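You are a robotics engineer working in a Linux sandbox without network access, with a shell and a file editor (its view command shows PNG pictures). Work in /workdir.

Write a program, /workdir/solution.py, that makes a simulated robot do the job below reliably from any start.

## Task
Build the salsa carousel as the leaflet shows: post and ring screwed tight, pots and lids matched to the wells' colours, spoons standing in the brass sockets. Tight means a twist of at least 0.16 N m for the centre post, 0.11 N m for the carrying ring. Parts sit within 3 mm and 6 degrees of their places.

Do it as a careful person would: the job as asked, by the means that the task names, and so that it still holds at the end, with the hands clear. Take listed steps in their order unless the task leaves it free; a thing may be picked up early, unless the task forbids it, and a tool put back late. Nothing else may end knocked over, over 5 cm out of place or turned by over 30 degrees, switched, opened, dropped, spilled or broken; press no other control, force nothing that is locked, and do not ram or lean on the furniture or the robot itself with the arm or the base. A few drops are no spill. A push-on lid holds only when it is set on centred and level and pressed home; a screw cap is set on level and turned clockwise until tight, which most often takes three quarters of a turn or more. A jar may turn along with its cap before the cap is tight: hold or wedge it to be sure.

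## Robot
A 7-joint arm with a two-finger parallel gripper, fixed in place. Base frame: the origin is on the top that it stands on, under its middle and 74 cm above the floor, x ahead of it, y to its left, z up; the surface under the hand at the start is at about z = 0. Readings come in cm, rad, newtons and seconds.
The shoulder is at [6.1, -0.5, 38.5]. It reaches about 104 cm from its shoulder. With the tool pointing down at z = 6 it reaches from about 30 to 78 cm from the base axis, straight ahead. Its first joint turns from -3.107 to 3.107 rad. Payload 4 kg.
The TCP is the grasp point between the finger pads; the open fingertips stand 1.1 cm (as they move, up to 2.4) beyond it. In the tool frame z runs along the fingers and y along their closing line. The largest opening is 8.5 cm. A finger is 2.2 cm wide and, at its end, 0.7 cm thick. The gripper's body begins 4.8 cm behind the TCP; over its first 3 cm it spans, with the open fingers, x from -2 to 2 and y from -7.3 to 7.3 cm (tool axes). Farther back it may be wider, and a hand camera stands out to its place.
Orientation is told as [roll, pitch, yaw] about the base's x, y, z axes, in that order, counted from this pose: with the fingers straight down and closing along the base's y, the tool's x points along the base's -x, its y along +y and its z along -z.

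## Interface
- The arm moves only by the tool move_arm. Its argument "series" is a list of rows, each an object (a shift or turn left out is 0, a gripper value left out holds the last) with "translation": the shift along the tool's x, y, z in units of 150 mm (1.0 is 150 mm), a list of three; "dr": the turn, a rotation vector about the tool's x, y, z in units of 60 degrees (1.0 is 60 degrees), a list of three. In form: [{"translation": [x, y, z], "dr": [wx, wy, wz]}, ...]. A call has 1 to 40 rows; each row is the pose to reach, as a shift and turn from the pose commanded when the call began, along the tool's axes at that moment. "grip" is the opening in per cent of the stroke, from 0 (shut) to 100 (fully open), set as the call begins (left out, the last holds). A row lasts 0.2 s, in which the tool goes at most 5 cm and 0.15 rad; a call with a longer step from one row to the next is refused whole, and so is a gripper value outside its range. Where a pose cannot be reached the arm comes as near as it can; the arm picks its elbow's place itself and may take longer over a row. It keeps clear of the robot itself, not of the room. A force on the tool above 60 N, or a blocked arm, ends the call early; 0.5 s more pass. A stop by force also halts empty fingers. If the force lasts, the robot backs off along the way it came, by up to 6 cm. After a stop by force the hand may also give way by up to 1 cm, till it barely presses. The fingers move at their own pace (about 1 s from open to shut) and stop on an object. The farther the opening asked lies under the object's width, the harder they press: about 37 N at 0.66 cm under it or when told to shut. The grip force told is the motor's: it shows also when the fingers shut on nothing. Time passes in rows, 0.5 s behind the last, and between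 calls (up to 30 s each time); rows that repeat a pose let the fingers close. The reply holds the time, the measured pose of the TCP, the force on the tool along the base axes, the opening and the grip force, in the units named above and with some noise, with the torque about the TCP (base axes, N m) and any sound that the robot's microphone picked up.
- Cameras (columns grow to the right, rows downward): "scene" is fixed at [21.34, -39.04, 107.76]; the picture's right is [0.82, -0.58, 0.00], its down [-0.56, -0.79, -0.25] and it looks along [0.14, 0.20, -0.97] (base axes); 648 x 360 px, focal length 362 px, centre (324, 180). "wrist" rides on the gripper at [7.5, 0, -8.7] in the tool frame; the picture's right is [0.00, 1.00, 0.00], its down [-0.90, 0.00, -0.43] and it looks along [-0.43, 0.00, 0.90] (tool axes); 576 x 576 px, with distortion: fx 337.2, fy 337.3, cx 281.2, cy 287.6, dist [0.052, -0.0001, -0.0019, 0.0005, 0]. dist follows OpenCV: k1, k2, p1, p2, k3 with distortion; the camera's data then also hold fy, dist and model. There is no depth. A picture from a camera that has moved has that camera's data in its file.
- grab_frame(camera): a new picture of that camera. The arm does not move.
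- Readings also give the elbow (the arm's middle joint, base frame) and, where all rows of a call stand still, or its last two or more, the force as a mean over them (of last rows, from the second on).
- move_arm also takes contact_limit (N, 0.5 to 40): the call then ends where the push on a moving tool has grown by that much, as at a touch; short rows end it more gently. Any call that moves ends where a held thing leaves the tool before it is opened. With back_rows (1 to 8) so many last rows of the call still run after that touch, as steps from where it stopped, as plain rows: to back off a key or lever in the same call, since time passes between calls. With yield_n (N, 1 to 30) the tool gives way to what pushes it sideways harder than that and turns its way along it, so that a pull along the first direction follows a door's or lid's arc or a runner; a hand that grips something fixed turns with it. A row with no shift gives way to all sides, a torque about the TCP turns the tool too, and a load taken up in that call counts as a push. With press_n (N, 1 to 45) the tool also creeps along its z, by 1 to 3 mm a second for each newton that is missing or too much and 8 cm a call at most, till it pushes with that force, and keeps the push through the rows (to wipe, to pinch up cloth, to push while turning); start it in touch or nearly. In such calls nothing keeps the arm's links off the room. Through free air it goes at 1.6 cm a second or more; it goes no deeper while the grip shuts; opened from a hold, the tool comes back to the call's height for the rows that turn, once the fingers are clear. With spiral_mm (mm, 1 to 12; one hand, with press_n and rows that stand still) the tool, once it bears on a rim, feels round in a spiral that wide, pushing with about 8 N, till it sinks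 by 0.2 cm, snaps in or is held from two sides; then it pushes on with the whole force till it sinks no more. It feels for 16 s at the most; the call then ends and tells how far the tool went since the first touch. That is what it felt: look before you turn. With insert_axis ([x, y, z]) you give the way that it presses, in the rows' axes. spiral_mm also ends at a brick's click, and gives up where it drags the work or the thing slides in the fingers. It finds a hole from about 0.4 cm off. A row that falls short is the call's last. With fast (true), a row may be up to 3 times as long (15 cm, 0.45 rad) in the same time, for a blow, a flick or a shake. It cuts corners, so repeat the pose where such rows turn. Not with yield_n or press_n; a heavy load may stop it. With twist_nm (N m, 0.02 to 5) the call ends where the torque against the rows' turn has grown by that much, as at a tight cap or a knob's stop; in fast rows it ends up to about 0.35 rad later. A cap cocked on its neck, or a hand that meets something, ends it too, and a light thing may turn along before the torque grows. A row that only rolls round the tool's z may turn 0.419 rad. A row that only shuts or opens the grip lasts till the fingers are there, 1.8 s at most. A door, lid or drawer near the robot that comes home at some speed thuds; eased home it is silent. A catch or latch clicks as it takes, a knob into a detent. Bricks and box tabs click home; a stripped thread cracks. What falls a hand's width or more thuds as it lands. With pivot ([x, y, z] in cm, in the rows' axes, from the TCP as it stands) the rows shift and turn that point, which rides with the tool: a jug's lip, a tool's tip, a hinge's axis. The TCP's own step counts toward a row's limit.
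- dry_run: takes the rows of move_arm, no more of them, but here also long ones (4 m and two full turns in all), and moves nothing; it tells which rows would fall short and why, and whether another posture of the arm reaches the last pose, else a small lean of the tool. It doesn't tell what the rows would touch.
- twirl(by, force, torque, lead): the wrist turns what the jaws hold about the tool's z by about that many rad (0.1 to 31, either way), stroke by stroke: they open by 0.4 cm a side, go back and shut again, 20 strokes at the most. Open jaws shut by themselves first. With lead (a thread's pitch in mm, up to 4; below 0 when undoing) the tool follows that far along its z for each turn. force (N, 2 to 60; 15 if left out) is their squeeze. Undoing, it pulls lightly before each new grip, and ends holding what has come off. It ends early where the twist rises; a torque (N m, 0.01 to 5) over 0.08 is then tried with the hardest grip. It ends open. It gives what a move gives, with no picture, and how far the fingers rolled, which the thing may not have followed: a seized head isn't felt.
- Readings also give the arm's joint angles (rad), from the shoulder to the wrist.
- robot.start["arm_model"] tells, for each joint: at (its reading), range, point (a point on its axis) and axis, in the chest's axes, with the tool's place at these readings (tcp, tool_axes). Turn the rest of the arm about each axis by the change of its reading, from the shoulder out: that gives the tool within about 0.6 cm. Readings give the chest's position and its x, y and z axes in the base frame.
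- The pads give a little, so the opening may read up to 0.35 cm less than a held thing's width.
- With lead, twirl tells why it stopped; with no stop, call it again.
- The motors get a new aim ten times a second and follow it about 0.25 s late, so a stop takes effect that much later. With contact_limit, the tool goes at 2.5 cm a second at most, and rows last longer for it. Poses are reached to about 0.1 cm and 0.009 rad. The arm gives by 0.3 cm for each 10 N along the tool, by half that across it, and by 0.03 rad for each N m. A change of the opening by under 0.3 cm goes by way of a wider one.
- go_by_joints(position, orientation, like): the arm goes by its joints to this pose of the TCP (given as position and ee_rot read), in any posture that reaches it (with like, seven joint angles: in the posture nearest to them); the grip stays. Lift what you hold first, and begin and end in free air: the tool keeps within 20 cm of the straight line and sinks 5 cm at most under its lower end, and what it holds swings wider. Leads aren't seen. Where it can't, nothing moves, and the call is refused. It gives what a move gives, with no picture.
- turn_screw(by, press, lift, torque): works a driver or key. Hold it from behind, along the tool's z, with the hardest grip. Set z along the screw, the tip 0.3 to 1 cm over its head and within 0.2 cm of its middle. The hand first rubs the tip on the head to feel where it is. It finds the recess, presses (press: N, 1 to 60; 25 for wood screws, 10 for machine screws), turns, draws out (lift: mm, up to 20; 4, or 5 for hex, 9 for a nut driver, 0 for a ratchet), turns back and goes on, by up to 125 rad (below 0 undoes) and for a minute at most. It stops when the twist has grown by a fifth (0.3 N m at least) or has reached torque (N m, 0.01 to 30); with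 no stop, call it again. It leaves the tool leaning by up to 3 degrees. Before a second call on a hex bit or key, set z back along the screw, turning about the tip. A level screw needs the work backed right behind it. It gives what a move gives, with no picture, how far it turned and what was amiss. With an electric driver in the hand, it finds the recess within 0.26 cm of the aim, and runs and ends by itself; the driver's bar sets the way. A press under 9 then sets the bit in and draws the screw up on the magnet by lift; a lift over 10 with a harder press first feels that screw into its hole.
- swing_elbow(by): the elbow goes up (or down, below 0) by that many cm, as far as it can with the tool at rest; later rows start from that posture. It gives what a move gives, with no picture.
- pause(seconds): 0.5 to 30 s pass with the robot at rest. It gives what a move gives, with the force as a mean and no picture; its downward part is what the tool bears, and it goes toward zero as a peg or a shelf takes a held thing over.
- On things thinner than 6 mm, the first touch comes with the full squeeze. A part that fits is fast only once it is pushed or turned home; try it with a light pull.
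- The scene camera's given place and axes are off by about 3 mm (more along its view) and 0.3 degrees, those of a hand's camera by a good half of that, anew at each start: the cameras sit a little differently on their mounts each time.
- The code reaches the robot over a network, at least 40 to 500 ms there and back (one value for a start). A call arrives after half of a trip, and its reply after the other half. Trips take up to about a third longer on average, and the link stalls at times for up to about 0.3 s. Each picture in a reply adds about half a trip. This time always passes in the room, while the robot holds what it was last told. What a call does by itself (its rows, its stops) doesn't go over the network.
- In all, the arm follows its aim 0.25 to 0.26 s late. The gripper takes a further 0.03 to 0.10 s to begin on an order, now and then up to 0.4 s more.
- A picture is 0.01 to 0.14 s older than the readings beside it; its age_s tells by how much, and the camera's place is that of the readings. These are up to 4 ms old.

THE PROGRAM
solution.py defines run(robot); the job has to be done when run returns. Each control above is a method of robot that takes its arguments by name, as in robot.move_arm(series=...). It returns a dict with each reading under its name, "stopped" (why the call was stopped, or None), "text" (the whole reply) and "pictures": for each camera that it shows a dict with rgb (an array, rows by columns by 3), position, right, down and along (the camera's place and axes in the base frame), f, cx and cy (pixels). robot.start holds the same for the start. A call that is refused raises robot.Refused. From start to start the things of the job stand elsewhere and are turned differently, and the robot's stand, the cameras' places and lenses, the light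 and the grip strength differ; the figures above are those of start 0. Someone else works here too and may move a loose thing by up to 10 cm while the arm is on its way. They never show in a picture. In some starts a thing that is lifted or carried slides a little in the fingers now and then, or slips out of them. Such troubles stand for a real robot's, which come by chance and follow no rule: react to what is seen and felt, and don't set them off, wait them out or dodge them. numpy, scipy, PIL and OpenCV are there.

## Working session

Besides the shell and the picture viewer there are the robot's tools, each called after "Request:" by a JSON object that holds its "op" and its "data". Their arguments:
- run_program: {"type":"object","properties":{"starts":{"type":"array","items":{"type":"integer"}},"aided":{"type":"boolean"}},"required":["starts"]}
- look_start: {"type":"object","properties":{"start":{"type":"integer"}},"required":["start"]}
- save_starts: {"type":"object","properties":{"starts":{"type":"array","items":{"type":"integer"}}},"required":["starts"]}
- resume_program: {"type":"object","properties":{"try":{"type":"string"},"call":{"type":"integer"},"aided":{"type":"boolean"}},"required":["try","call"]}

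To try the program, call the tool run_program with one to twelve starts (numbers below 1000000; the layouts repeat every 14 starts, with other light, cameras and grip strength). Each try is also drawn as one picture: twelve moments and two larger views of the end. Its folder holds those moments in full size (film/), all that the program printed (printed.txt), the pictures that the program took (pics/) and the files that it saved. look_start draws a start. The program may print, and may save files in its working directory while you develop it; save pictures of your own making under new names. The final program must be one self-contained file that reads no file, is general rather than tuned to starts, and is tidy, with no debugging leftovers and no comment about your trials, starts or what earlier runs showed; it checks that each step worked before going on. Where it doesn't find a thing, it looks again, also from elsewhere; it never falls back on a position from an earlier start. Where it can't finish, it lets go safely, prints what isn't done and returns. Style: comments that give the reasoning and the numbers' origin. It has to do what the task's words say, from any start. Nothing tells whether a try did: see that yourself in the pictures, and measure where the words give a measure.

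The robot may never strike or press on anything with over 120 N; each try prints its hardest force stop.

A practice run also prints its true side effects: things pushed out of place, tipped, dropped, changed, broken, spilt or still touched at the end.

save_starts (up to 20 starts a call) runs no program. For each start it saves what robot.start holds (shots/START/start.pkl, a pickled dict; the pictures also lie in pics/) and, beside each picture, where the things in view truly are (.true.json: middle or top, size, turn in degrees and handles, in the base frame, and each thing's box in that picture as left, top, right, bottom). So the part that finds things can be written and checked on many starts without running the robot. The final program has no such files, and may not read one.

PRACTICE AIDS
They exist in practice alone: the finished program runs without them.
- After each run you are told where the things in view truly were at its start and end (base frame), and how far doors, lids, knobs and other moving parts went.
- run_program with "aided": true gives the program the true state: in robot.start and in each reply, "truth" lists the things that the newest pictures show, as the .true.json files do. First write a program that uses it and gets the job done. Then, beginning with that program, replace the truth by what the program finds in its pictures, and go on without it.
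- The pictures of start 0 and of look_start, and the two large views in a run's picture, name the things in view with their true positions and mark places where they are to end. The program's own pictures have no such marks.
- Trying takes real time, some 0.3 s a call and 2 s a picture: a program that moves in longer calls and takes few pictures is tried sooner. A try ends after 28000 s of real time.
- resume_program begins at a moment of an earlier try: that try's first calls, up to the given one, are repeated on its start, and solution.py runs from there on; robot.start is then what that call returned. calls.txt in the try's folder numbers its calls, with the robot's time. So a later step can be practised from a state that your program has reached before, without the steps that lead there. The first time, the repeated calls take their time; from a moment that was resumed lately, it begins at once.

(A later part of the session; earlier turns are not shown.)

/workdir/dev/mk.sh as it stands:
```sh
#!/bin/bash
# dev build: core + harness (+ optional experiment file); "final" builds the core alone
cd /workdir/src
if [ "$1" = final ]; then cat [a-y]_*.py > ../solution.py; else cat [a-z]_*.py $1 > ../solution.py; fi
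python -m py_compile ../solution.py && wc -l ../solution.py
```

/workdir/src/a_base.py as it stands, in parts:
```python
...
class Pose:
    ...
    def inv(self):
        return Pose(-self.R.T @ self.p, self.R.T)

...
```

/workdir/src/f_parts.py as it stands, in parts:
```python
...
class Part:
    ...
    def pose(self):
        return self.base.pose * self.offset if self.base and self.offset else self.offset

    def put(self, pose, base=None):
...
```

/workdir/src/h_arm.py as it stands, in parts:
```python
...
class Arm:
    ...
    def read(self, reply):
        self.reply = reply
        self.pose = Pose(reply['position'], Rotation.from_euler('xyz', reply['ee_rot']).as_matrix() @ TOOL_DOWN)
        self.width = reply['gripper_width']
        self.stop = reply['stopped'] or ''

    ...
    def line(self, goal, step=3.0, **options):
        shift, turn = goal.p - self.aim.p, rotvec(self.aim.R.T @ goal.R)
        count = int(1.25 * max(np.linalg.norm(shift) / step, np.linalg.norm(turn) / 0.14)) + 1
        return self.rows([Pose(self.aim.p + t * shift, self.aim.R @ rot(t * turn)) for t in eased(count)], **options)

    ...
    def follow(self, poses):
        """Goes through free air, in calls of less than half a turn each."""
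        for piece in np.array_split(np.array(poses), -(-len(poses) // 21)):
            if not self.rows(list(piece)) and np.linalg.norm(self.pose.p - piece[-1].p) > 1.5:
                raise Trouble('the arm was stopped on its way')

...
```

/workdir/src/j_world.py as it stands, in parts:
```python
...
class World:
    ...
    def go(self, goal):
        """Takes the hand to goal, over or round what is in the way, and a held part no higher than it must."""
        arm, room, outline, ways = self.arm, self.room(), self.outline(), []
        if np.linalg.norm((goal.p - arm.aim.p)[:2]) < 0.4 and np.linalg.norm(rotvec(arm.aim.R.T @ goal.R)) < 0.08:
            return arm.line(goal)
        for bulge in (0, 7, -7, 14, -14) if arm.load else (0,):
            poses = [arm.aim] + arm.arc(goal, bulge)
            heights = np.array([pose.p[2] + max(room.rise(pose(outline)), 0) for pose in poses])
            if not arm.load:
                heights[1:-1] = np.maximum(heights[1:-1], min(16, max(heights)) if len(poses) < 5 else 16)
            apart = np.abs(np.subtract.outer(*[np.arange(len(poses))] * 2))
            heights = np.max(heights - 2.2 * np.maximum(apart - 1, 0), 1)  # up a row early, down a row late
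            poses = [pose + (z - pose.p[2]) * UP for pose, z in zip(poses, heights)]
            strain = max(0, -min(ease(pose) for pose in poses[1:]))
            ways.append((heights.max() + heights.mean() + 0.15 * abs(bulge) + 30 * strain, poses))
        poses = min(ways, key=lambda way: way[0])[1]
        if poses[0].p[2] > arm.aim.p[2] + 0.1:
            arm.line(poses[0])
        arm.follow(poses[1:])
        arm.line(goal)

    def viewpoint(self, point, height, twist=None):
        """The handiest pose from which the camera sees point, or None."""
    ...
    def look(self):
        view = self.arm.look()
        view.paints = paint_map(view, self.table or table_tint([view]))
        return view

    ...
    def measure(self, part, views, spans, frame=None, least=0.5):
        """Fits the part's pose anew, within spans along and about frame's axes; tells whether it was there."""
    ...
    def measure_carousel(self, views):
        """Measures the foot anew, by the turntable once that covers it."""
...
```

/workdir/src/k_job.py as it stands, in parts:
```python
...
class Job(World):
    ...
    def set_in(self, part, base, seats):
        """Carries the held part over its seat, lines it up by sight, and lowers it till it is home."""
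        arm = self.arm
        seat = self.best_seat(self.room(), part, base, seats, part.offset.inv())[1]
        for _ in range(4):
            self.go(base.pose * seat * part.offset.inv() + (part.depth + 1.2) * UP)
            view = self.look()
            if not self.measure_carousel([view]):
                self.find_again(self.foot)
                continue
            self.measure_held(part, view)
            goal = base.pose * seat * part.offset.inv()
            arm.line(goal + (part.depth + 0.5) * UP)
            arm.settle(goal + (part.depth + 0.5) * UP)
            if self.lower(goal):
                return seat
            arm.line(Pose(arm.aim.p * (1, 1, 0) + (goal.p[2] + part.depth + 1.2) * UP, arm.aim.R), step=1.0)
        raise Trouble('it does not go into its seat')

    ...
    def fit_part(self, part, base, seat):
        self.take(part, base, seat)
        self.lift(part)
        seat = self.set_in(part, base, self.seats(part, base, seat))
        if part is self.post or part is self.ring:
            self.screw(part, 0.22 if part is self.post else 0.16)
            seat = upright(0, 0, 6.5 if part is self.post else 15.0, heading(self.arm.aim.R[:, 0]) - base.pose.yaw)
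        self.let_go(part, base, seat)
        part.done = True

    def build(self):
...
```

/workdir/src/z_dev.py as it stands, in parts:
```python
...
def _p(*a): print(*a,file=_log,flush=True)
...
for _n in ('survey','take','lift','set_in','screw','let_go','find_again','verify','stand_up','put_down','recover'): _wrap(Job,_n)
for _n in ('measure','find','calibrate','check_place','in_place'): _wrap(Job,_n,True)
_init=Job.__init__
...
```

```bash
cd /workdir/runs/014_start1; cut -c1-190 log.txt | grep -v "c .* look" | head -90; wc -l /workdir/src/*
```

```text
SURVEY 
  c 1 move_ 1  [35.4,38.04,35.95] [0.0,0.0,0.0] F [-0.9,-0.1,-0.9] T -0.01 w 8.53 j7 2.185 t 1.1  
  c 2 move_ 1 {'grip': 100.0} [35.41,38.07,35.95] [0.0,0.0,0.0] F [-0.4,0.3,-0.3] T 0.02 w 8.53 j7 2.185 t 2.2  
  c 3 move_ 19  [14.24,41.07,34.04] [0.0,0.35,-1.76] F [0.5,-0.5,0.9] T 0.02 w 8.53 j7 0.012 t 6.9  
  c 5 move_ 5  [29.56,34.79,34.25] [-0.0,0.35,-2.17] F [-0.4,0.6,0.3] T -0.02 w 8.53 j7 0.047 t 9.6  
  c 7 move_ 6  [41.43,22.57,33.96] [-0.0,0.35,-2.57] F [0.2,0.8,0.2] T 0.02 w 8.53 j7 0.14 t 12.4  
  c 9 move_ 5  [47.42,7.52,34.13] [0.0,0.35,-2.96] F [0.3,0.1,0.0] T 0.0 w 8.53 j7 0.141 t 15.2  
  find leaflet True  [32.3,45.9,0.0] unseen  
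  find foot True sup 0.72 n 310 [29.31,24.99,0.0] err [-0.19,0.09,0.0] tilt 0.0/0  
  c 11 move_ 21  [29.44,22.39,25.76] [-0.0,0.0,1.62] F [-0.1,-0.4,0.1] T 0.0 w 8.53 j7 -1.939 t 44.1  
  c 12 move_ 1  [29.46,22.27,25.77] [0.0,-0.0,1.62] F [0.5,-0.1,-0.1] T 0.0 w 8.53 j7 -1.934 t 45.1  
  c 14 move_ 11  [29.23,23.52,20.94] [0.0,-0.0,2.82] F [0.6,0.0,0.1] T 0.01 w 8.53 j7 -0.852 t 49.0  
  c 15 move_ 11  [28.85,24.43,16.0] [0.0,0.0,-2.26] F [-0.4,-0.2,0.5] T 0.0 w 8.53 j7 0.087 t 52.1  
  c 16 move_ 1  [28.76,24.29,14.87] [0.0,0.0,-2.27] F [0.6,0.2,-0.2] T 0.01 w 8.53 j7 0.089 t 53.2  
  c 18 move_ 1  [28.86,24.41,16.02] [0.0,0.0,-2.27] F [-0.3,0.1,-0.4] T -0.01 w 8.53 j7 0.086 t 55.0  
  c 19 move_ 20  [27.92,25.17,21.89] [-0.0,-0.0,-0.06] F [-0.1,0.4,-0.1] T -0.01 w 8.53 j7 1.763 t 60.0  
  c 20 move_ 1  [27.93,25.07,21.86] [-0.0,-0.0,-0.06] F [0.6,0.7,0.6] T 0.01 w 8.53 j7 1.763 t 61.0  
  calibrate   sup 0.72 n 310    [0.1959,-0.0508,-0.0773,0.0003,0.001,-0.002]
  c 22 move_ 6  [28.03,24.95,34.06] [0.0,0.0,-0.06] F [0.3,0.5,0.2] T -0.02 w 8.53 j7 2.032 t 64.4  
  find turntable True sup 0.90 n 1188 [4.22,32.54,0.0] err [0.02,-0.06,0.03] yaw 0.4 tilt 0.0/0  
  find spoon block True sup 0.32 n 332 [51.06,37.09,0.0] err [-0.04,-0.01,0.0] yaw -0.0 tilt 0.0/0  
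  find yellow pot True sup 0.83 n 984 [44.54,18.98,0.0] err [-0.06,-0.02,0.03] tilt 0.0/0  
  find red pot True sup 0.79 n 629 [55.59,18.48,0.0] err [-0.11,-0.12,0.03] tilt 0.0/0  
  find green pot True sup 0.80 n 361 [66.03,15.87,0.0] err [-0.07,-0.03,0.03] tilt 0.0/0  
  find yellow lid True sup 0.26 n 96 [56.34,28.33,0.0] err [0.04,-0.07,0.01] tilt 0.0/0  
  find red lid True sup 0.30 n 77 [64.84,29.12,0.0] err [0.04,-0.08,0.01] tilt 0.0/0  
  find green lid True sup 0.81 n 366 [44.63,29.08,0.0] err [0.03,-0.02,0.01] tilt 0.0/0  
  find bearing ring True sup 0.80 n 274 [20.15,39.44,0.0] err [-0.05,-0.06,0.0] tilt 0.0/0  
  find carrying ring True sup 0.36 n 151 [38.1,42.29,0.0] err [0.0,-0.01,-0.04] yaw -0.1 tilt 0.0/0  
  find centre post True sup 0.37 n 89 [30.11,41.29,0.0] err [0.01,-0.11,-0.03] tilt 0.0/0  
  calibrate   sup 0.37 n 89    [0.176,-0.0412,-0.0757,0.0008,0.0015,-0.0015]
TAKE bearing ring
  c 23 move_ 1 {'grip': 76.5} [28.01,24.96,34.01] [-0.0,0.0,-0.06] F [0.3,-0.1,-0.1] T 0.0 w 6.52 j7 2.03 t 95.8  
  c 24 move_ 12  [24.91,32.59,22.33] [-0.0,-0.0,-1.41] F [0.1,-0.3,-0.6] T -0.01 w 6.52 j7 0.421 t 99.2  
  c 25 move_ 11  [20.21,39.5,16.05] [0.0,0.0,-2.62] F [0.6,0.0,0.2] T -0.01 w 6.52 j7 -0.714 t 102.2  
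  c 26 move_ 3  [20.05,39.41,9.44] [0.0,0.0,-2.61] F [-0.7,-0.2,0.4] T -0.02 w 6.52 j7 -0.717 t 103.6  
  measure bearing ring True sup 0.82 n 74 [20.13,39.42,0.0] err [-0.07,-0.08,0.0] tilt 0.0/0  
  check_place bearing ring True sup 0.82 n 74 [20.13,39.42,0.0] err [-0.07,-0.08,0.0] tilt 0.0/0  
  c 28 move_ 2  [20.05,39.38,5.98] [0.0,0.0,-2.61] F [-0.3,0.0,-0.1] T 0.02 w 6.52 j7 -0.716 t 105.6  
  c 29 move_ 2 {'contact_limit': 4} [20.18,39.5,2.43] [0.0,0.0,-2.61] F [0.5,0.2,0.3] T -0.02 w 6.52 j7 -0.714 t 108.0  
  measure bearing ring True sup 0.80 n 73 [20.1,39.41,0.0] err [-0.1,-0.09,0.0] tilt 0.0/0  
  check_place bearing ring True sup 0.80 n 73 [20.1,39.41,0.0] err [-0.1,-0.09,0.0] tilt 0.0/0  
  c 31 move_ 1  [20.09,39.5,2.48] [0.0,0.0,-2.62] F [0.4,0.7,-0.1] T 0.01 w 6.52 j7 -0.719 t 109.7  
  c 32 move_ 1  [20.12,39.42,2.35] [0.0,0.0,-2.62] F [-0.4,-0.2,-0.4] T 0.0 w 6.52 j7 -0.719 t 110.8  
  c 33 move_ 1 {'grip': 0.0} [20.11,39.41,2.34] [0.0,0.0,-2.62] F [-0.1,-0.0,0.1] T 0.01 w 4.72 j7 -0.719 t 112.7  
LIFT bearing ring
  c 34 move_ 1  [20.06,39.45,3.21] [-0.0,0.0,-2.62] F [0.2,0.5,-1.0] T 0.02 w 4.72 j7 -0.719 t 113.8  
SET_IN bearing ring
  c 35 move_ 1  [20.19,39.57,4.59] [-0.0,0.0,-2.62] F [-0.6,0.1,-1.8] T -0.02 w 4.72 j7 -0.717 t 115.2  
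  c 36 move_ 7  [29.53,24.84,11.71] [0.0,-0.0,-2.36] F [-0.1,-0.2,-1.6] T 0.01 w 4.72 j7 -0.246 t 117.6  
  c 37 move_ 1  [29.56,24.76,11.22] [0.0,-0.0,-2.36] F [0.5,-0.5,-1.1] T -0.02 w 4.72 j7 -0.248 t 118.7  
  measure foot True sup 0.97 n 146 [29.52,24.84,0.0] err [0.02,-0.06,0.0] tilt 0.0/0  
  measure bearing ring True sup 0.88 n 59 [29.6,24.77,8.97] err [-0.01,-0.03,0.07] tilt 0.3/0 hand [-0.03,0.01,2.28][-0.009,0.0,-1.0] 
  c 39 move_ 1  [29.59,24.77,10.57] [0.0,-0.0,-2.36] F [0.0,-0.6,-1.5] T -0.02 w 4.72 j7 -0.251 t 120.5  
  c 40 move_ 1  [29.58,24.88,10.59] [-0.0,-0.01,-2.36] F [-0.1,0.5,-1.6] T 0.0 w 4.72 j7 -0.244 t 121.7  
  c 41 move_ 18 {'contact_limit': 5} [29.5,24.94,4.13] [-0.0,-0.01,-2.36] F [-1.4,-1.1,-0.4] T -0.02 w 4.64 j7 -0.265 t 126.1 STOP row 18: the force on the tool changed by as much as was ask
LET_GO bearing ring
  c 42 move_ 1 {'grip': 66.4} [29.49,25.01,4.14] [-0.0,-0.01,-2.36] F [-0.3,-0.2,0.1] T -0.02 w 5.72 j7 -0.265 t 127.3  
  c 43 move_ 3  [29.63,25.0,10.26] [-0.0,-0.01,-2.36] F [0.6,0.1,-0.8] T -0.01 w 5.72 j7 -0.244 t 128.9  
TAKE turntable
  c 44 move_ 1 {'grip': 62.4} [29.63,25.02,10.21] [-0.0,-0.01,-2.36] F [-0.4,-0.1,-0.0] T 0.0 w 5.33 j7 -0.244 t 131.0  
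  c 45 move_ 3  [29.45,24.91,16.17] [-0.0,-0.01,-2.36] F [-0.2,0.4,-0.3] T 0.0 w 5.33 j7 -0.211 t 132.5  
  c 46 move_ 9  [4.28,32.63,15.75] [0.0,-0.0,-1.46] F [-0.2,-0.6,0.3] T 0.03 w 5.33 j7 -0.328 t 135.2  
  c 47 move_ 2  [4.26,32.78,11.09] [-0.0,-0.01,-1.46] F [-0.4,0.7,0.1] T 0.0 w 5.33 j7 -0.393 t 136.4  
  measure turntable True sup 0.93 n 737 [4.23,32.52,0.0] err [0.03,-0.08,0.03] yaw 0.4 tilt 0.0/0  
  check_place turntable True sup 0.93 n 737 [4.23,32.52,0.0] err [0.03,-0.08,0.03] yaw 0.4 tilt 0.0/0  
  c 49 move_ 2  [4.19,32.5,7.72] [0.0,-0.0,-1.46] F [0.3,-0.3,-0.8] T 0.01 w 5.33 j7 -0.433 t 139.3  
  c 50 move_ 2 {'contact_limit': 4} [4.19,32.46,4.22] [0.0,-0.0,-1.46] F [0.2,0.5,0.6] T -0.02 w 5.33 j7 -0.447 t 141.6  
  measure turntable True sup 0.71 n 449 [4.22,32.52,0.0] err [0.02,-0.08,0.03] yaw 0.5 tilt 0.0/0  
  check_place turntable True sup 0.71 n 449 [4.22,32.52,0.0] err [0.02,-0.08,0.03] yaw 0.5 tilt 0.0/0  
  c 52 move_ 1 {'grip': 0.0} [4.2,32.45,4.22] [0.0,-0.0,-1.46] F [0.4,0.2,0.2] T 0.06 w 3.61 j7 -0.447 t 144.5  
LIFT turntable
  c 53 move_ 1  [4.21,32.52,4.81] [0.0,-0.0,-1.46] F [0.2,-0.1,-4.0] T 0.04 w 3.61 j7 -0.445 t 145.6  
  c 54 move_ 1 {'contact_limit': 8} [4.31,34.56,5.09] [0.0,-0.0,-1.46] F [0.0,0.4,-4.3] T -0.01 w 3.61 j7 -0.428 t 147.3  
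SET_IN turntable
  c 55 move_ 3  [4.36,34.57,10.95] [0.0,0.0,-1.46] F [1.0,-0.1,-4.0] T -0.02 w 3.61 j7 -0.379 t 149.7  
  c 56 move_ 9  [29.4,24.93,13.42] [0.0,0.0,-2.27] F [0.4,0.0,-3.2] T 0.0 w 3.61 j7 -0.195 t 152.4  
  c 57 move_ 1  [29.43,24.81,13.23] [-0.0,-0.0,-2.27] F [0.1,-0.5,-3.0] T 0.03 w 3.61 j7 -0.188 t 153.4  
  measure foot False sup 0.00 n 0 [29.52,24.84,0.0] err [0.02,-0.06,0.0] tilt 0.0/0  
FIND_AGAIN foot
  c 59 move_ 3  [29.47,24.7,20.28] [-0.0,-0.0,-2.27] F [0.2,0.0,-3.5] T 0.01 w 3.61 j7 -0.117 t 155.5  
Traceback (most recent call last):
  File "solution.py", line 1305, in run
    try: globals().get('_experiment',_run)(_Robot(robot))
         ~~~~~~~~~~~~~~~~~~~~~~~~~~~~~~~~~^^^^^^^^^^^^^^^
  File "solution.py", line 1245, in run
    job.build()
    ~~~~~~~~~^^
  File "solution.py", line 1239, in build
    self.fit_part(*step)
```

```bash
cd /workdir/src; python - <<'E'
s=open('f_parts.py').read()
s=s.replace("        return self.base.pose * self.offset if self.base and self.offset else self.offset\n","""        if self.base is None or self.offset is None:
            return self.offset
        return self.base.pose and self.base.pose * self.offset
""")
open('f_parts.py','w').write(s)
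s=open('j_world.py').read()
s=s.replace("""        arm.follow(poses[1:])
        arm.line(goal)
""","""        arm.follow(poses[1:])
        if poses[-1].p[2] > goal.p[2] + 0.1:
            arm.line(goal)
""")
s=s.replace("heights[1:-1] = np.maximum(heights[1:-1], min(16, max(heights)) if len(poses) < 5 else 16)","heights[1:-1] = np.maximum(heights[1:-1], 15)")
open('j_world.py','w').write(s)
s=open('k_job.py').read()
s=s.replace("            if not self.measure_carousel([view]):\n","            if part is not self.turntable and not self.measure_carousel([view]):  # the turntable hides the foot\n")
s=s.replace("""        part.done = True
""","""        part.done = self.in_place(part)

    def in_place(self, part):
        view, seat = self.look(), part.offset
        self.measure_carousel([view])
        if part is self.turntable:
            seat = part.offset
        found = self.measure(part, [view], (0.3, 0.3, 0.3, 0.06, 0.06, 0))
        off = seat.inv() * part.offset
        print(part.name, found, np.round(off.p, 2), round(off.tilt, 3))
        part.offset = seat
        return found
""")
open('k_job.py','w').write(s)
s=open('z_dev.py').read()
s=s.replace("_KEY=","print=lambda *a,_o=print,**k:(_p('PRINT',*a),None if k else _o(*a) if str(a[0]).startswith(('calls','Not','Done','All')) else None) if 'file' not in k else _o(*a,**k)\n_KEY=")
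s=s.replace("for _n in ('measure','find','calibrate','check_place','in_place')","for _n in ('measure','find','calibrate','in_place')")
open('z_dev.py','w').write(s)
E
/workdir/dev/mk.sh
```

```text
1323 ../solution.py
```

Request:
{"op": "run_program", "data": {"starts": [1,2,3,4], "aided": true}}

```text
start 1: the program ran to its end; ended at 247 s after 122 calls; force stops 0; side effects: none; picture: runs/015_start1/film.png
truly, at the start (base frame, cm): carousel foot middle [29.5, 24.9, 3.9], turned -1.0 degrees; bearing ring middle [20.2, 39.5, 0.5], turned 80.0 degrees; turntable middle [4.2, 32.6, 1.9], turned 6.0 degrees; salsa pot middle [55.7, 18.6, 2.6], turned 74.0 degrees; pot lid middle [64.8, 29.2, 1.7], turned 92.0 degrees; salsa spoon middle [45.1, 36.8, 6.0], turned 3.0 degrees; salsa pot middle [66.1, 15.9, 2.6], turned 88.0 degrees; pot lid middle [44.6, 29.1, 1.7], turned 98.0 degrees; salsa spoon middle [51.1, 37.1, 6.0], turned 3.0 degrees; salsa pot middle [44.6, 19.0, 2.6], turned 53.0 degrees; pot lid middle [56.3, 28.4, 1.7], turned 80.0 degrees; salsa spoon middle [57.1, 37.4, 6.0], turned 3.0 degrees; centre post middle [30.1, 41.4, 4.8], turned 66.0 degrees; carrying ring middle [38.1, 42.3, 2.7], turned 5.0 degrees; salsa carousel leaflet middle [32.5, 55.6, 13.3], turned 2.0 degrees; spoon block middle [51.1, 37.1, 1.5], turned 3.0 degrees
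truly, at the end (base frame, cm): carousel foot middle [29.5, 24.9, 3.9], turned -1.0 degrees; turntable middle [29.6, 24.8, 4.7], turned -41.0 degrees; salsa pot middle [55.7, 18.6, 2.6], turned 74.0 degrees; pot lid middle [64.8, 29.2, 1.7], turned 92.0 degrees; salsa spoon middle [45.1, 36.8, 6.0], turned 3.0 degrees; salsa pot middle [66.1, 15.9, 2.6], turned 88.0 degrees; pot lid middle [44.6, 29.1, 1.7], turned 98.0 degrees; salsa spoon middle [51.1, 37.1, 6.0], turned 3.0 degrees; salsa pot middle [44.6, 19.0, 2.6], turned 53.0 degrees; pot lid middle [56.3, 28.4, 1.7], turned 80.0 degrees; salsa spoon middle [57.1, 37.4, 6.0], turned 3.0 degrees; centre post middle [27.3, 27.9, 5.6], turned 149.0 degrees; carrying ring middle [38.1, 42.3, 2.7], turned 5.0 degrees; spoon block middle [51.1, 37.1, 1.5], turned 3.0 degrees; salsa carousel leaflet middle [32.5, 55.6, 13.3], turned 2.0 degrees
Not done: it does not come tight
calls 122 pics 18 real 459 cpu 82

start 2: the program ran to its end; ended at 234 s after 99 calls; force stops 0; side effects: salsa post is still touched; picture: runs/015_start2/film.png
truly, at the start (base frame, cm): carousel foot middle [31.6, 23.9, 3.9], turned -6.0 degrees; bearing ring middle [19.7, 40.9, 0.5], turned 88.0 degrees; turntable middle [4.3, 30.2, 1.9], turned -8.0 degrees; salsa pot middle [49.9, 9.3, 2.6], turned 93.0 degrees; pot lid middle [68.7, 28.6, 1.7], turned 118.0 degrees; salsa spoon middle [47.7, 37.8, 6.0], turned 8.0 degrees; salsa pot middle [61.5, 10.4, 2.6], turned 69.0 degrees; pot lid middle [45.9, 28.0, 1.7], turned 93.0 degrees; salsa spoon middle [53.6, 38.6, 6.0], turned 8.0 degrees; salsa pot middle [35.1, 7.3, 2.6], turned 117.0 degrees; pot lid middle [46.3, 19.3, 1.7], turned 81.0 degrees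; salsa spoon middle [59.6, 39.5, 6.0], turned 8.0 degrees; centre post middle [28.6, 39.4, 4.8], turned 117.0 degrees; carrying ring middle [40.9, 39.9, 2.7], turned 1.0 degrees; salsa carousel leaflet middle [34.6, 55.5, 13.3], turned 1.0 degrees; taco shell middle [-17.0, 39.5, 3.1], turned 0.0 degrees
truly, at the end (base frame, cm): carousel foot middle [31.6, 23.9, 3.9], turned -6.0 degrees; turntable middle [31.6, 23.9, 4.7], turned -65.0 degrees; salsa pot middle [49.9, 9.3, 2.6], turned 93.0 degrees; pot lid middle [68.7, 28.6, 1.7], turned 118.0 degrees; salsa spoon middle [47.7, 37.8, 6.0], turned 8.0 degrees; salsa pot middle [61.5, 10.4, 2.6], turned 69.0 degrees; pot lid middle [45.9, 28.0, 1.7], turned 93.0 degrees; salsa spoon middle [53.6, 38.6, 6.0], turned 8.0 degrees; salsa pot middle [35.1, 7.3, 2.6], turned 117.0 degrees; pot lid middle [46.3, 19.3, 1.7], turned 81.0 degrees; salsa spoon middle [59.6, 39.5, 6.0], turned 8.0 degrees; centre post middle [36.2, 28.5, 33.4], turned 104.0 degrees; carrying ring middle [40.9, 39.9, 2.7], turned 1.0 degrees; salsa carousel leaflet middle [34.6, 55.5, 13.3], turned 1.0 degrees; spoon block middle [53.6, 38.6, 1.5], turned 8.0 degrees
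Not done: it is not to be seen
calls 99 pics 22 real 468 cpu 84

start 3: the program ran to its end; ended at 893 s after 504 calls; force stops 0; side effects: none; picture: runs/015_start3/film.png
truly, at the start (base frame, cm): carousel foot middle [29.0, 24.2, 3.9], turned 4.0 degrees; bearing ring middle [19.2, 38.4, 0.5], turned 101.0 degrees; turntable middle [4.2, 31.5, 1.9], turned -6.0 degrees; salsa pot middle [54.2, 16.3, 2.6], turned 125.0 degrees; pot lid middle [63.9, 23.4, 1.7], turned 65.0 degrees; salsa spoon middle [47.1, 38.9, 6.0], turned -4.0 degrees; salsa pot middle [64.5, 13.6, 2.6], turned 109.0 degrees; pot lid middle [46.1, 29.5, 1.7], turned 81.0 degrees; salsa spoon middle [53.1, 38.5, 6.0], turned -4.0 degrees; salsa pot middle [42.3, 18.4, 2.6], turned 95.0 degrees; pot lid middle [54.5, 29.5, 1.7], turned 90.0 degrees; salsa spoon middle [59.0, 38.1, 6.0], turned -4.0 degrees; centre post middle [30.1, 39.4, 4.8], turned 77.0 degrees; carrying ring middle [39.4, 39.1, 2.7], turned 25.0 degrees; salsa carousel leaflet middle [32.6, 55.0, 13.3], turned 0.0 degrees; spoon block middle [53.1, 38.5, 1.5], turned -4.0 degrees
truly, at the end (base frame, cm): turntable middle [28.9, 24.2, 4.7], turned -37.0 degrees; salsa pot middle [22.8, 25.0, 6.2], turned -93.0 degrees; pot lid middle [22.9, 25.0, 9.9], turned -152.0 degrees; salsa spoon middle [26.1, 31.1, 9.6], turned -156.0 degrees; salsa pot middle [31.4, 18.6, 6.2], turned 41.0 degrees; pot lid middle [31.4, 18.7, 9.9], turned -2.0 degrees; salsa spoon middle [24.4, 18.3, 9.6], turned -36.0 degrees; salsa pot middle [32.7, 29.2, 6.2], turned 147.0 degrees; pot lid middle [32.6, 29.2, 9.9], turned 127.0 degrees; salsa spoon middle [36.4, 23.0, 9.6], turned 90.0 degrees; centre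 post middle [29.0, 24.2, 11.3], turned 176.0 degrees; carrying ring middle [29.0, 24.2, 17.7], turned 4.0 degrees; spoon block middle [53.1, 38.5, 1.5], turned -4.0 degrees; salsa carousel leaflet middle [32.6, 55.0, 13.3], turned 0.0 degrees
calls 504 pics 62 real 1479 cpu 99

start 4: the program ran to its end; ended at 983 s after 487 calls; force stops 0; side effects: none; picture: runs/015_start4/film.png
truly, at the start (base frame, cm): carousel foot middle [30.2, 26.6, 3.9], turned 17.0 degrees; bearing ring middle [19.1, 41.1, 0.5], turned 83.0 degrees; turntable middle [4.9, 27.8, 1.9], turned 2.0 degrees; salsa pot middle [55.5, 18.3, 2.6], turned 61.0 degrees; pot lid middle [65.5, 35.0, 1.7], turned 70.0 degrees; salsa spoon middle [45.8, 38.1, 6.0], turned 8.0 degrees; salsa pot middle [65.4, 21.0, 2.6], turned 95.0 degrees; pot lid middle [46.0, 27.9, 1.7], turned 83.0 degrees; salsa spoon middle [51.8, 39.0, 6.0], turned 8.0 degrees; salsa pot middle [45.6, 19.2, 2.6], turned 76.0 degrees; pot lid middle [54.3, 30.7, 1.7], turned 87.0 degrees; salsa spoon middle [57.7, 39.9, 6.0], turned 8.0 degrees; centre post middle [29.6, 41.6, 4.8], turned 97.0 degrees; carrying ring middle [37.0, 40.7, 2.7], turned -7.0 degrees
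truly, at the end (base frame, cm): turntable middle [30.2, 26.6, 4.7], turned -39.0 degrees; salsa pot middle [24.2, 27.6, 6.2], turned -158.0 degrees; pot lid middle [24.2, 27.6, 9.9], turned -47.0 degrees; salsa spoon middle [27.5, 33.5, 9.6], turned -158.0 degrees; salsa pot middle [32.5, 20.9, 6.2], turned 11.0 degrees; pot lid middle [32.4, 20.8, 9.9], turned -16.0 degrees; salsa spoon middle [25.5, 20.9, 9.6], turned -39.0 degrees; salsa pot middle [34.1, 31.4, 6.2], turned 97.0 degrees; pot lid middle [34.0, 31.4, 9.9], turned 126.0 degrees; salsa spoon middle [37.5, 25.4, 9.6], turned 80.0 degrees; centre post middle [30.3, 26.6, 11.3], turned -129.0 degrees; carrying ring middle [30.3, 26.6, 17.7], turned -176.0 degrees; spoon block middle [51.7, 39.1, 1.5], turned 9.0 degrees; salsa carousel leaflet middle [28.8, 56.3, 13.3], turned 2.0 degrees
calls 487 pics 62 real 1564 cpu 101
```

```bash
cd /workdir/runs; sed -n '/TAKE centre/,$p' 015_start1/log.txt | grep -v "c .* look" | cut -c1-200 | head -42; echo; sed -n '/LIFT centre/,$p' 015_start2/log.txt | grep -v "c .* look" | cut -c1-200 | head -12
```

```text
TAKE centre post
  c 67 move_ 1 {'grip': 54.1} [29.57,24.99,12.81] [-0.0,0.0,-2.26] F [0.2,0.0,0.1] T -0.03 w 4.57 j7 -0.171 t 166.2  
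  c 68 move_ 1  [29.54,24.93,14.64] [-0.0,0.0,-2.26] F [-0.5,0.3,-0.8] T 0.01 w 4.57 j7 -0.157 t 167.3  
  c 69 move_ 6  [30.06,41.14,15.23] [-0.0,-0.0,-2.35] F [0.1,1.1,0.0] T 0.0 w 4.57 j7 -0.382 t 169.4  
  c 70 move_ 1  [30.18,41.15,14.36] [-0.0,-0.0,-2.35] F [0.2,0.1,0.4] T 0.05 w 4.57 j7 -0.382 t 170.5  
  measure centre post True sup 0.73 n 79 [30.11,41.33,0.0] err [0.01,-0.07,-0.03] tilt 0.0/0  
  c 72 move_ 2  [30.24,41.39,10.69] [0.0,0.0,-2.36] F [-0.4,0.8,0.2] T 0.0 w 4.57 j7 -0.405 t 172.3  
  c 73 move_ 2 {'contact_limit': 4} [30.19,41.39,7.25] [0.0,0.0,-2.36] F [0.1,-0.5,0.2] T 0.01 w 4.57 j7 -0.414 t 174.6  
  measure centre post True sup 0.79 n 109 [30.07,41.32,0.0] err [-0.03,-0.08,-0.03] tilt 0.0/0  
  c 75 move_ 1  [30.05,41.42,7.25] [-0.0,-0.0,-2.35] F [-0.9,0.4,-0.7] T 0.0 w 4.57 j7 -0.405 t 176.2  
  c 76 move_ 1  [30.09,41.29,7.13] [-0.0,-0.0,-2.35] F [-0.2,0.2,-0.5] T -0.01 w 4.57 j7 -0.405 t 177.4  
  c 77 move_ 1 {'grip': 0.0} [30.08,41.3,7.13] [-0.0,-0.0,-2.35] F [0.3,0.3,0.2] T 0.0 w 2.77 j7 -0.405 t 178.9  
LIFT centre post
  c 78 move_ 1  [30.08,41.26,8.0] [-0.0,-0.0,-2.35] F [-0.5,0.0,-0.7] T 0.0 w 2.77 j7 -0.403 t 179.9  
SET_IN centre post
  c 79 move_ 1  [30.09,41.29,9.73] [-0.0,-0.0,-2.35] F [0.0,-0.7,0.1] T 0.01 w 2.77 j7 -0.398 t 181.2  
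  c 80 move_ 17  [29.47,24.69,16.44] [0.0,-0.0,-0.52] F [0.6,-0.6,-0.7] T -0.02 w 2.7 j7 1.107 t 185.5  
  c 81 move_ 1  [29.48,24.7,16.24] [0.0,-0.0,-0.53] F [0.1,-0.5,2.2] T -0.02 w 2.7 j7 1.1 t 186.6  
  measure turntable True sup 0.92 n 620 [29.54,24.77,2.8] err [0.04,-0.03,0.03] yaw -0.1 tilt 0.0/0  
  measure centre post False sup 0.40 n 36 [29.48,24.74,9.12] err [0.66,-0.47,2.49] tilt 0.3/17 BIG hand [0.02,0.01,7.13][-0.002,-0.002,-1.0] 
  c 83 move_ 1  [29.6,24.79,16.0] [0.0,-0.0,-0.53] F [0.8,-1.0,12.2] T 0.01 w 2.72 j7 1.089 t 188.6  
  c 84 move_ 1  [29.61,24.72,15.77] [0.0,-0.0,-0.52] F [1.6,-0.1,12.2] T -0.02 w 2.69 j7 1.098 t 189.7  
  c 85 move_ 1  [29.61,24.75,15.7] [0.0,-0.0,-0.52] F [0.8,-0.7,12.3] T 0.03 w 2.69 j7 1.096 t 190.9  
  c 86 move_ 5 {'contact_limit': 5} [29.46,24.8,13.88] [0.0,0.0,-0.52] F [-0.2,-1.1,13.2] T 0.0 w 2.69 j7 1.049 t 192.7  
SCREW centre post
  c 87 move_ 21 {'press_n': 4.5, 'twist_nm': 0.1} [29.39,24.9,13.87] [0.0,-0.0,-3.12] F [1.6,1.1,4.3] T 0.03 w 2.69 j7 -0.695 t 198.3  
  c 88 move_ 14 {'press_n': 4.5, 'twist_nm': 0.1} [29.35,24.78,13.86] [0.0,0.0,1.35] F [0.8,0.6,4.6] T -0.01 w 2.69 j7 -1.906 t 202.1  
  c 89 move_ 1 {'grip': 50.6} [29.3,24.73,13.86] [0.0,0.0,1.35] F [0.1,-0.0,0.1] T 0.02 w 4.33 j7 -1.908 t 204.0  
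  c 90 move_ 1  [29.37,24.86,13.65] [0.0,0.0,1.36] F [0.3,0.0,0.1] T -0.03 w 4.33 j7 -1.899 t 205.3  
  c 91 move_ 1  [29.42,24.75,13.78] [0.0,0.0,1.36] F [-0.5,0.0,-0.3] T 0.0 w 4.33 j7 -1.899 t 206.3  
  c 92 move_ 6  [29.48,24.83,13.74] [-0.0,0.0,-2.72] F [0.3,0.3,-0.7] T 0.01 w 4.33 j7 -0.428 t 208.7  
  c 93 move_ 6  [29.48,24.79,13.72] [-0.0,0.0,-0.52] F [0.3,-0.2,0.0] T -0.03 w 4.33 j7 1.005 t 211.1  
  c 94 move_ 1  [29.45,24.81,13.77] [-0.0,0.0,-0.52] F [0.3,-0.5,0.1] T 0.0 w 4.33 j7 1.002 t 212.2  
  c 95 move_ 1  [29.57,24.81,13.78] [-0.0,0.0,-0.52] F [0.4,-0.5,0.6] T -0.01 w 4.33 j7 1.004 t 213.3  
  c 96 move_ 1 {'grip': 0.0} [29.55,24.81,13.77] [-0.0,0.0,-0.52] F [0.0,-0.2,0.0] T 0.02 w 0.01 j7 1.004 t 215.0  
  c 97 move_ 21 {'press_n': 4.5, 'twist_nm': 0.1} [29.58,24.8,10.37] [-0.0,0.0,-3.12] F [-0.2,0.0,0.4] T -0.01 w 0.01 j7 -0.707 t 220.1  
  c 98 move_ 1  [29.42,24.74,10.35] [-0.0,-0.0,3.12] F [0.3,-0.6,0.1] T 0.0 w 0.01 j7 -0.73 t 221.2  
  c 99 move_ 1  [29.45,24.76,10.37] [-0.0,0.0,3.08] F [0.1,-0.4,0.2] T 0.02 w 0.01 j7 -0.752 t 222.2  
  c 100 move_ 1  [29.55,24.78,10.42] [-0.0,0.0,3.04] F [-0.1,0.0,0.7] T -0.01 w 0.01 j7 -0.773 t 223.3  
  c 101 move_ 1  [29.48,24.77,10.41] [-0.0,0.0,3.0] F [-0.2,-0.3,-0.9] T 0.03 w 0.01 j7 -0.798 t 224.4  
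  c 102 move_ 1  [29.62,24.81,10.4] [-0.0,0.0,2.97] F [0.0,-0.6,0.3] T -0.02 w 0.01 j7 -0.815 t 225.5  
  c 103 move_ 1  [29.61,24.79,10.38] [-0.0,0.0,2.93] F [0.2,0.0,-0.3] T 0.0 w 0.01 j7 -0.838 t 226.6  

LIFT centre post
  c 81 move_ 1  [28.66,39.37,7.94] [0.0,-0.0,-2.1] F [-0.3,0.9,0.4] T -0.02 w 2.83 j7 -0.323 t 203.6  
SET_IN centre post
  c 82 move_ 1  [28.63,39.34,8.75] [0.0,-0.0,-2.1] F [0.3,0.1,-0.9] T -0.03 w 2.83 j7 -0.318 t 204.7  
  c 83 move_ 15  [31.74,24.08,16.39] [0.0,0.0,-0.52] F [-0.1,0.8,-0.4] T 0.02 w 2.83 j7 1.105 t 208.4  
  c 84 move_ 1  [31.67,23.95,16.13] [0.0,-0.0,-0.53] F [-1.0,-0.4,-0.1] T 0.03 w 2.83 j7 1.084 t 209.3  
  measure turntable False sup 0.40 n 268 [31.62,23.91,2.8] err [0.02,0.01,0.03] yaw 15.0 tilt 0.0/0  
FIND_AGAIN foot
  c 86 move_ 2  [31.73,23.82,19.85] [0.0,-0.0,-0.53] F [-0.2,0.1,0.2] T -0.01 w 2.83 j7 1.178 t 211.3  
  c 87 move_ 1  [31.7,23.8,20.7] [0.0,-0.0,-0.53] F [0.0,0.6,-0.4] T 0.0 w 2.83 j7 1.199 t 212.3  
  c 88 move_ 8  [28.27,25.75,28.08] [0.0,-0.0,-0.53] F [0.3,-0.3,0.1] T -0.04 w 2.83 j7 1.271 t 214.7  
  c 90 move_ 14  [31.89,24.62,27.93] [-0.0,0.0,-2.1] F [-0.7,0.1,-0.2] T 0.01 w 2.83 j7 0.044 t 218.7  
```

```bash
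cd /workdir/runs; for s in 3 4; do grep -E "^  measure|PRINT|^!!|FIND|spiral" 015_start$s/log.txt | grep -E "hand|PRINT|False|BIG|FIND|spiral|!!" | sed 's/ \[[-0-9.,]*\] err/ err/; s/  measure //' | cut -c1-170; done
```

```text
bearing ring True sup 0.92 n 60 err [-0.03,-0.01,0.03] tilt 0.6/0 hand [0.04,-0.01,2.33][-0.006,0.004,-1.0] 
PRINT bearing ring True [0.04 0.04 0.06] 0.008
turntable True sup 0.85 n 473 err [-0.06,-0.02,0.08] yaw -0.2 tilt 0.1/0 hand [-0.06,-0.0,4.17][0.0,-0.0,-1.0] 
PRINT turntable True [ 0.01 -0.    0.03] 0.001
centre post True sup 0.87 n 78 err [0.0,-0.01,0.02] tilt 0.2/0 hand [-0.01,-0.02,7.23][0.003,0.002,-1.0] 
PRINT centre post True [ 0.06 -0.07  0.13] 0.003
carrying ring True sup 0.93 n 14 err [0.01,0.05,-0.0] yaw 0.1 tilt 1.2/0 hand [-0.02,-0.01,4.13][0.021,0.002,-1.0] 
  c 174 move_ 2 {'press_n': 8, 'spiral_mm': 3} [28.97,24.17,19.61] [-0.0,0.02,-3.14] F [-0.4,0.1,6.4] T 0.03 w 0.59 j7 -1.721 t 341.7 STOP row 2: it sank and bears again,
PRINT carrying ring True [ 0.07 -0.07  0.33] 0.078
yellow pot True sup 0.84 n 167 err [0.01,0.05,0.01] tilt 0.2/0 hand [0.48,0.01,4.54][-0.095,-0.005,-0.995] 
PRINT yellow pot True [-0.02 -0.03  0.05] 0.006
red pot True sup 0.72 n 142 err [0.02,0.03,0.0] tilt 0.4/0 hand [0.99,-0.01,4.48][-0.192,-0.0,-0.981] 
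PRINT red pot True [-0.09 -0.01  0.06] 0.004
green pot True sup 0.79 n 154 err [0.01,-0.03,0.1] tilt 0.4/0 hand [0.55,-0.0,4.52][-0.101,-0.002,-0.995] 
PRINT green pot True [-0.03 -0.09  0.06] 0.005
yellow lid True sup 0.92 n 59 err [0.04,0.05,0.06] tilt 0.1/0 hand [0.05,-0.01,4.2][-0.001,0.0,-1.0] 
PRINT yellow lid True [-0.07  0.03  0.05] 0.003
red lid True sup 0.93 n 55 err [-0.0,-0.01,0.05] tilt 0.1/0 hand [0.43,-0.02,4.16][-0.093,0.005,-0.996] 
PRINT red lid True [-0.1  -0.11  0.31] 0.013
green lid True sup 0.92 n 57 err [0.01,-0.02,0.13] tilt 0.4/0 hand [0.0,-0.0,4.13][0.001,-0.0,-1.0] 
PRINT green lid True [ 0.04 -0.03  0.1 ] 0.007
spoon 1 True sup 0.91 n 39 err [0.06,0.0,0.15] yaw -0.1 tilt 1.5/0 hand [-0.06,0.03,10.54][0.017,-0.0,-1.0] 
PRINT spoon 1 True [ 0.02 -0.42  0.09] 0.043
spoon 2 True sup 0.94 n 42 err [-0.08,0.02,-0.06] yaw -0.7 tilt 0.5/1 hand [-0.1,-0.08,10.85][0.007,0.003,-1.0] 
  c 468 move_ 2 {'press_n': 8, 'spiral_mm': 3} [24.9,18.09,14.9] [0.02,0.01,2.61] F [-0.2,-0.4,5.9] T 0.01 w 0.8 j7 -2.22 t 800.5 STOP row 2: it sank and bears again, or 
PRINT spoon 2 True [ 0.05  0.22 -0.03] 0.023
spoon 3 True sup 0.88 n 45 err [-0.06,-0.01,-0.38] yaw -0.4 tilt 4.0/0 hand [0.42,-0.05,11.19][-0.072,-0.002,-0.997] 
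  c 496 move_ 2 {'press_n': 8, 'spiral_mm': 3} [36.69,24.55,17.04] [-0.01,-0.07,-1.6] F [0.1,0.2,7.7] T -0.02 w 0.79 j7 -0.175 t 861.7  the tool went since the first touc
  c 498 move_ 2 {'press_n': 8, 'spiral_mm': 3} [36.64,24.74,16.85] [0.0,-0.08,-1.61] F [-0.3,0.6,7.6] T 0.02 w 0.79 j7 -0.169 t 880.2  the tool went since the first touch
  c 500 move_ 2 {'press_n': 8, 'spiral_mm': 3} [36.36,25.04,15.64] [0.01,-0.08,-1.58] F [0.0,0.6,6.5] T -0.02 w 0.79 j7 -0.182 t 888.8 STOP row 2: it sank and bears again
spoon 3 True sup 0.65 n 39 err [-0.06,0.32,-0.38] yaw -5.5 tilt 2.2/4 BIG  
PRINT spoon 3 True [-0.07 -0.02 -0.37] 0.039
PRINT calls 504 pics 62 real 1479 cpu 99
bearing ring True sup 0.94 n 63 err [0.05,-0.06,0.06] tilt 0.1/0 hand [0.03,0.02,2.38][0.003,-0.0,-1.0] 
  c 44 move_ 2 {'press_n': 8, 'spiral_mm': 3} [30.16,26.54,4.17] [-0.0,0.03,-2.36] F [-1.1,-0.7,4.3] T -0.01 w 4.65 j7 -1.077 t 151.9 STOP row 2: it sank and bears again,
PRINT bearing ring True [ 0.2  -0.02 -0.14] 0.105
turntable True sup 0.86 n 466 err [0.09,0.02,0.06] yaw 0.0 tilt 0.1/0 hand [-0.1,0.04,4.1][0.004,-0.003,-1.0] 
PRINT turntable True [ 0.01 -0.    0.03] 0.002
centre post True sup 0.95 n 83 err [-0.01,0.07,0.11] tilt 0.1/0 hand [-0.05,0.02,7.22][0.004,-0.0,-1.0] 
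  c 92 move_ 2 {'press_n': 8, 'spiral_mm': 3} [30.18,26.6,14.26] [0.0,0.0,-0.53] F [-1.1,-1.6,6.4] T 0.0 w 2.7 j7 0.738 t 231.8 STOP row 2: it sank and bears again, or is
PRINT centre post True [-0.03  0.01  0.19] 0.005
carrying ring True sup 1.00 n 18 err [-0.03,0.03,-0.3] yaw 0.2 tilt 1.3/0 hand [-0.16,0.02,4.45][0.025,-0.002,-1.0] 
  c 179 move_ 2 {'press_n': 8, 'spiral_mm': 3} [30.16,26.64,19.63] [0.0,0.03,3.14] F [-0.0,-1.0,6.8] T 0.0 w 0.58 j7 -1.611 t 410.8 STOP row 2: it sank and bears again, o
PRINT carrying ring True [-0.04 -0.09  0.19] 0.053
yellow pot True sup 0.83 n 163 err [0.06,0.09,0.02] tilt 0.3/0 hand [0.36,-0.01,4.53][-0.099,0.007,-0.995] 
PRINT yellow pot True [-0.19  0.04  0.12] 0.027
red pot True sup 0.70 n 137 err [0.03,0.04,0.05] tilt 0.4/0 hand [0.89,0.0,4.42][-0.193,0.005,-0.981] 
PRINT red pot True [-0.05  0.04  0.09] 0.007
green pot True sup 0.75 n 145 err [0.01,0.01,0.03] tilt 0.2/0 hand [0.4,0.02,4.59][-0.097,-0.0,-0.995] 
PRINT green pot True [-0.1  -0.09  0.09] 0.009
yellow lid True sup 0.92 n 58 err [0.18,0.13,0.23] tilt 2.2/0 hand [0.34,0.02,4.09][-0.057,-0.002,-0.998] 
  c 364 move_ 2 {'press_n': 8, 'spiral_mm': 3} [34.23,31.35,12.36] [0.0,-0.05,-2.24] F [0.4,0.3,7.4] T 0.07 w 1.72 j7 -0.876 t 751.4  the tool went since the first touch:
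PRINT yellow lid True [0.05 0.02 0.01] 0.003
red lid True sup 0.91 n 61 err [-0.04,0.04,0.09] tilt 0.9/1 hand [0.39,0.05,4.69][-0.082,-0.007,-0.997] 
PRINT red lid True [0.04 0.04 0.11] 0.008
green lid True sup 0.85 n 53 err [0.07,-0.0,0.04] tilt 1.5/0 hand [-0.02,0.01,4.21][-0.027,0.003,-1.0] 
PRINT green lid True [-0.28 -0.04  0.32] 0.009
spoon 1 True sup 0.94 n 46 err [0.06,-0.02,-0.14] yaw 0.4 tilt 2.6/1 hand [0.35,0.09,10.97][-0.044,-0.0,-0.999] 
spoon 1 True sup 0.87 n 53 err [0.28,0.06,0.43] yaw -0.9 tilt 0.1/0 BIG  
PRINT spoon 1 True [-0.04 -0.12  0.43] 0.001
spoon 2 True sup 0.88 n 43 err [0.05,0.01,-0.18] yaw -0.7 tilt 3.2/0 hand [0.28,-0.01,11.04][-0.05,0.0,-0.999] 
  c 457 move_ 2 {'press_n': 8, 'spiral_mm': 3} [25.69,20.57,14.83] [-0.01,-0.05,2.43] F [-0.6,-0.6,7.1] T 0.01 w 0.76 j7 -2.019 t 924.4  the tool went since the first tou
spoon 2 True sup 0.69 n 36 err [0.47,-0.35,-0.28] yaw 0.2 tilt 3.8/0 BIG  
PRINT spoon 2 True [-0.01  0.18 -0.27] 0.066
spoon 3 True sup 0.85 n 43 err [0.1,0.15,-0.03] yaw 0.2 tilt 2.4/0 hand [0.35,-0.02,10.85][-0.04,0.002,-0.999] 
  c 483 move_ 2 {'press_n': 8, 'spiral_mm': 3} [37.81,25.9,14.98] [0.0,-0.04,-1.74] F [-0.1,-0.1,5.5] T 0.02 w 0.8 j7 -0.258 t 978.0 STOP row 2: it sank and bears again, 
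PRINT spoon 3 True [-0.01  0.19  0.28] 0.013
PRINT calls 487 pics 62 real 1564 cpu 101
```

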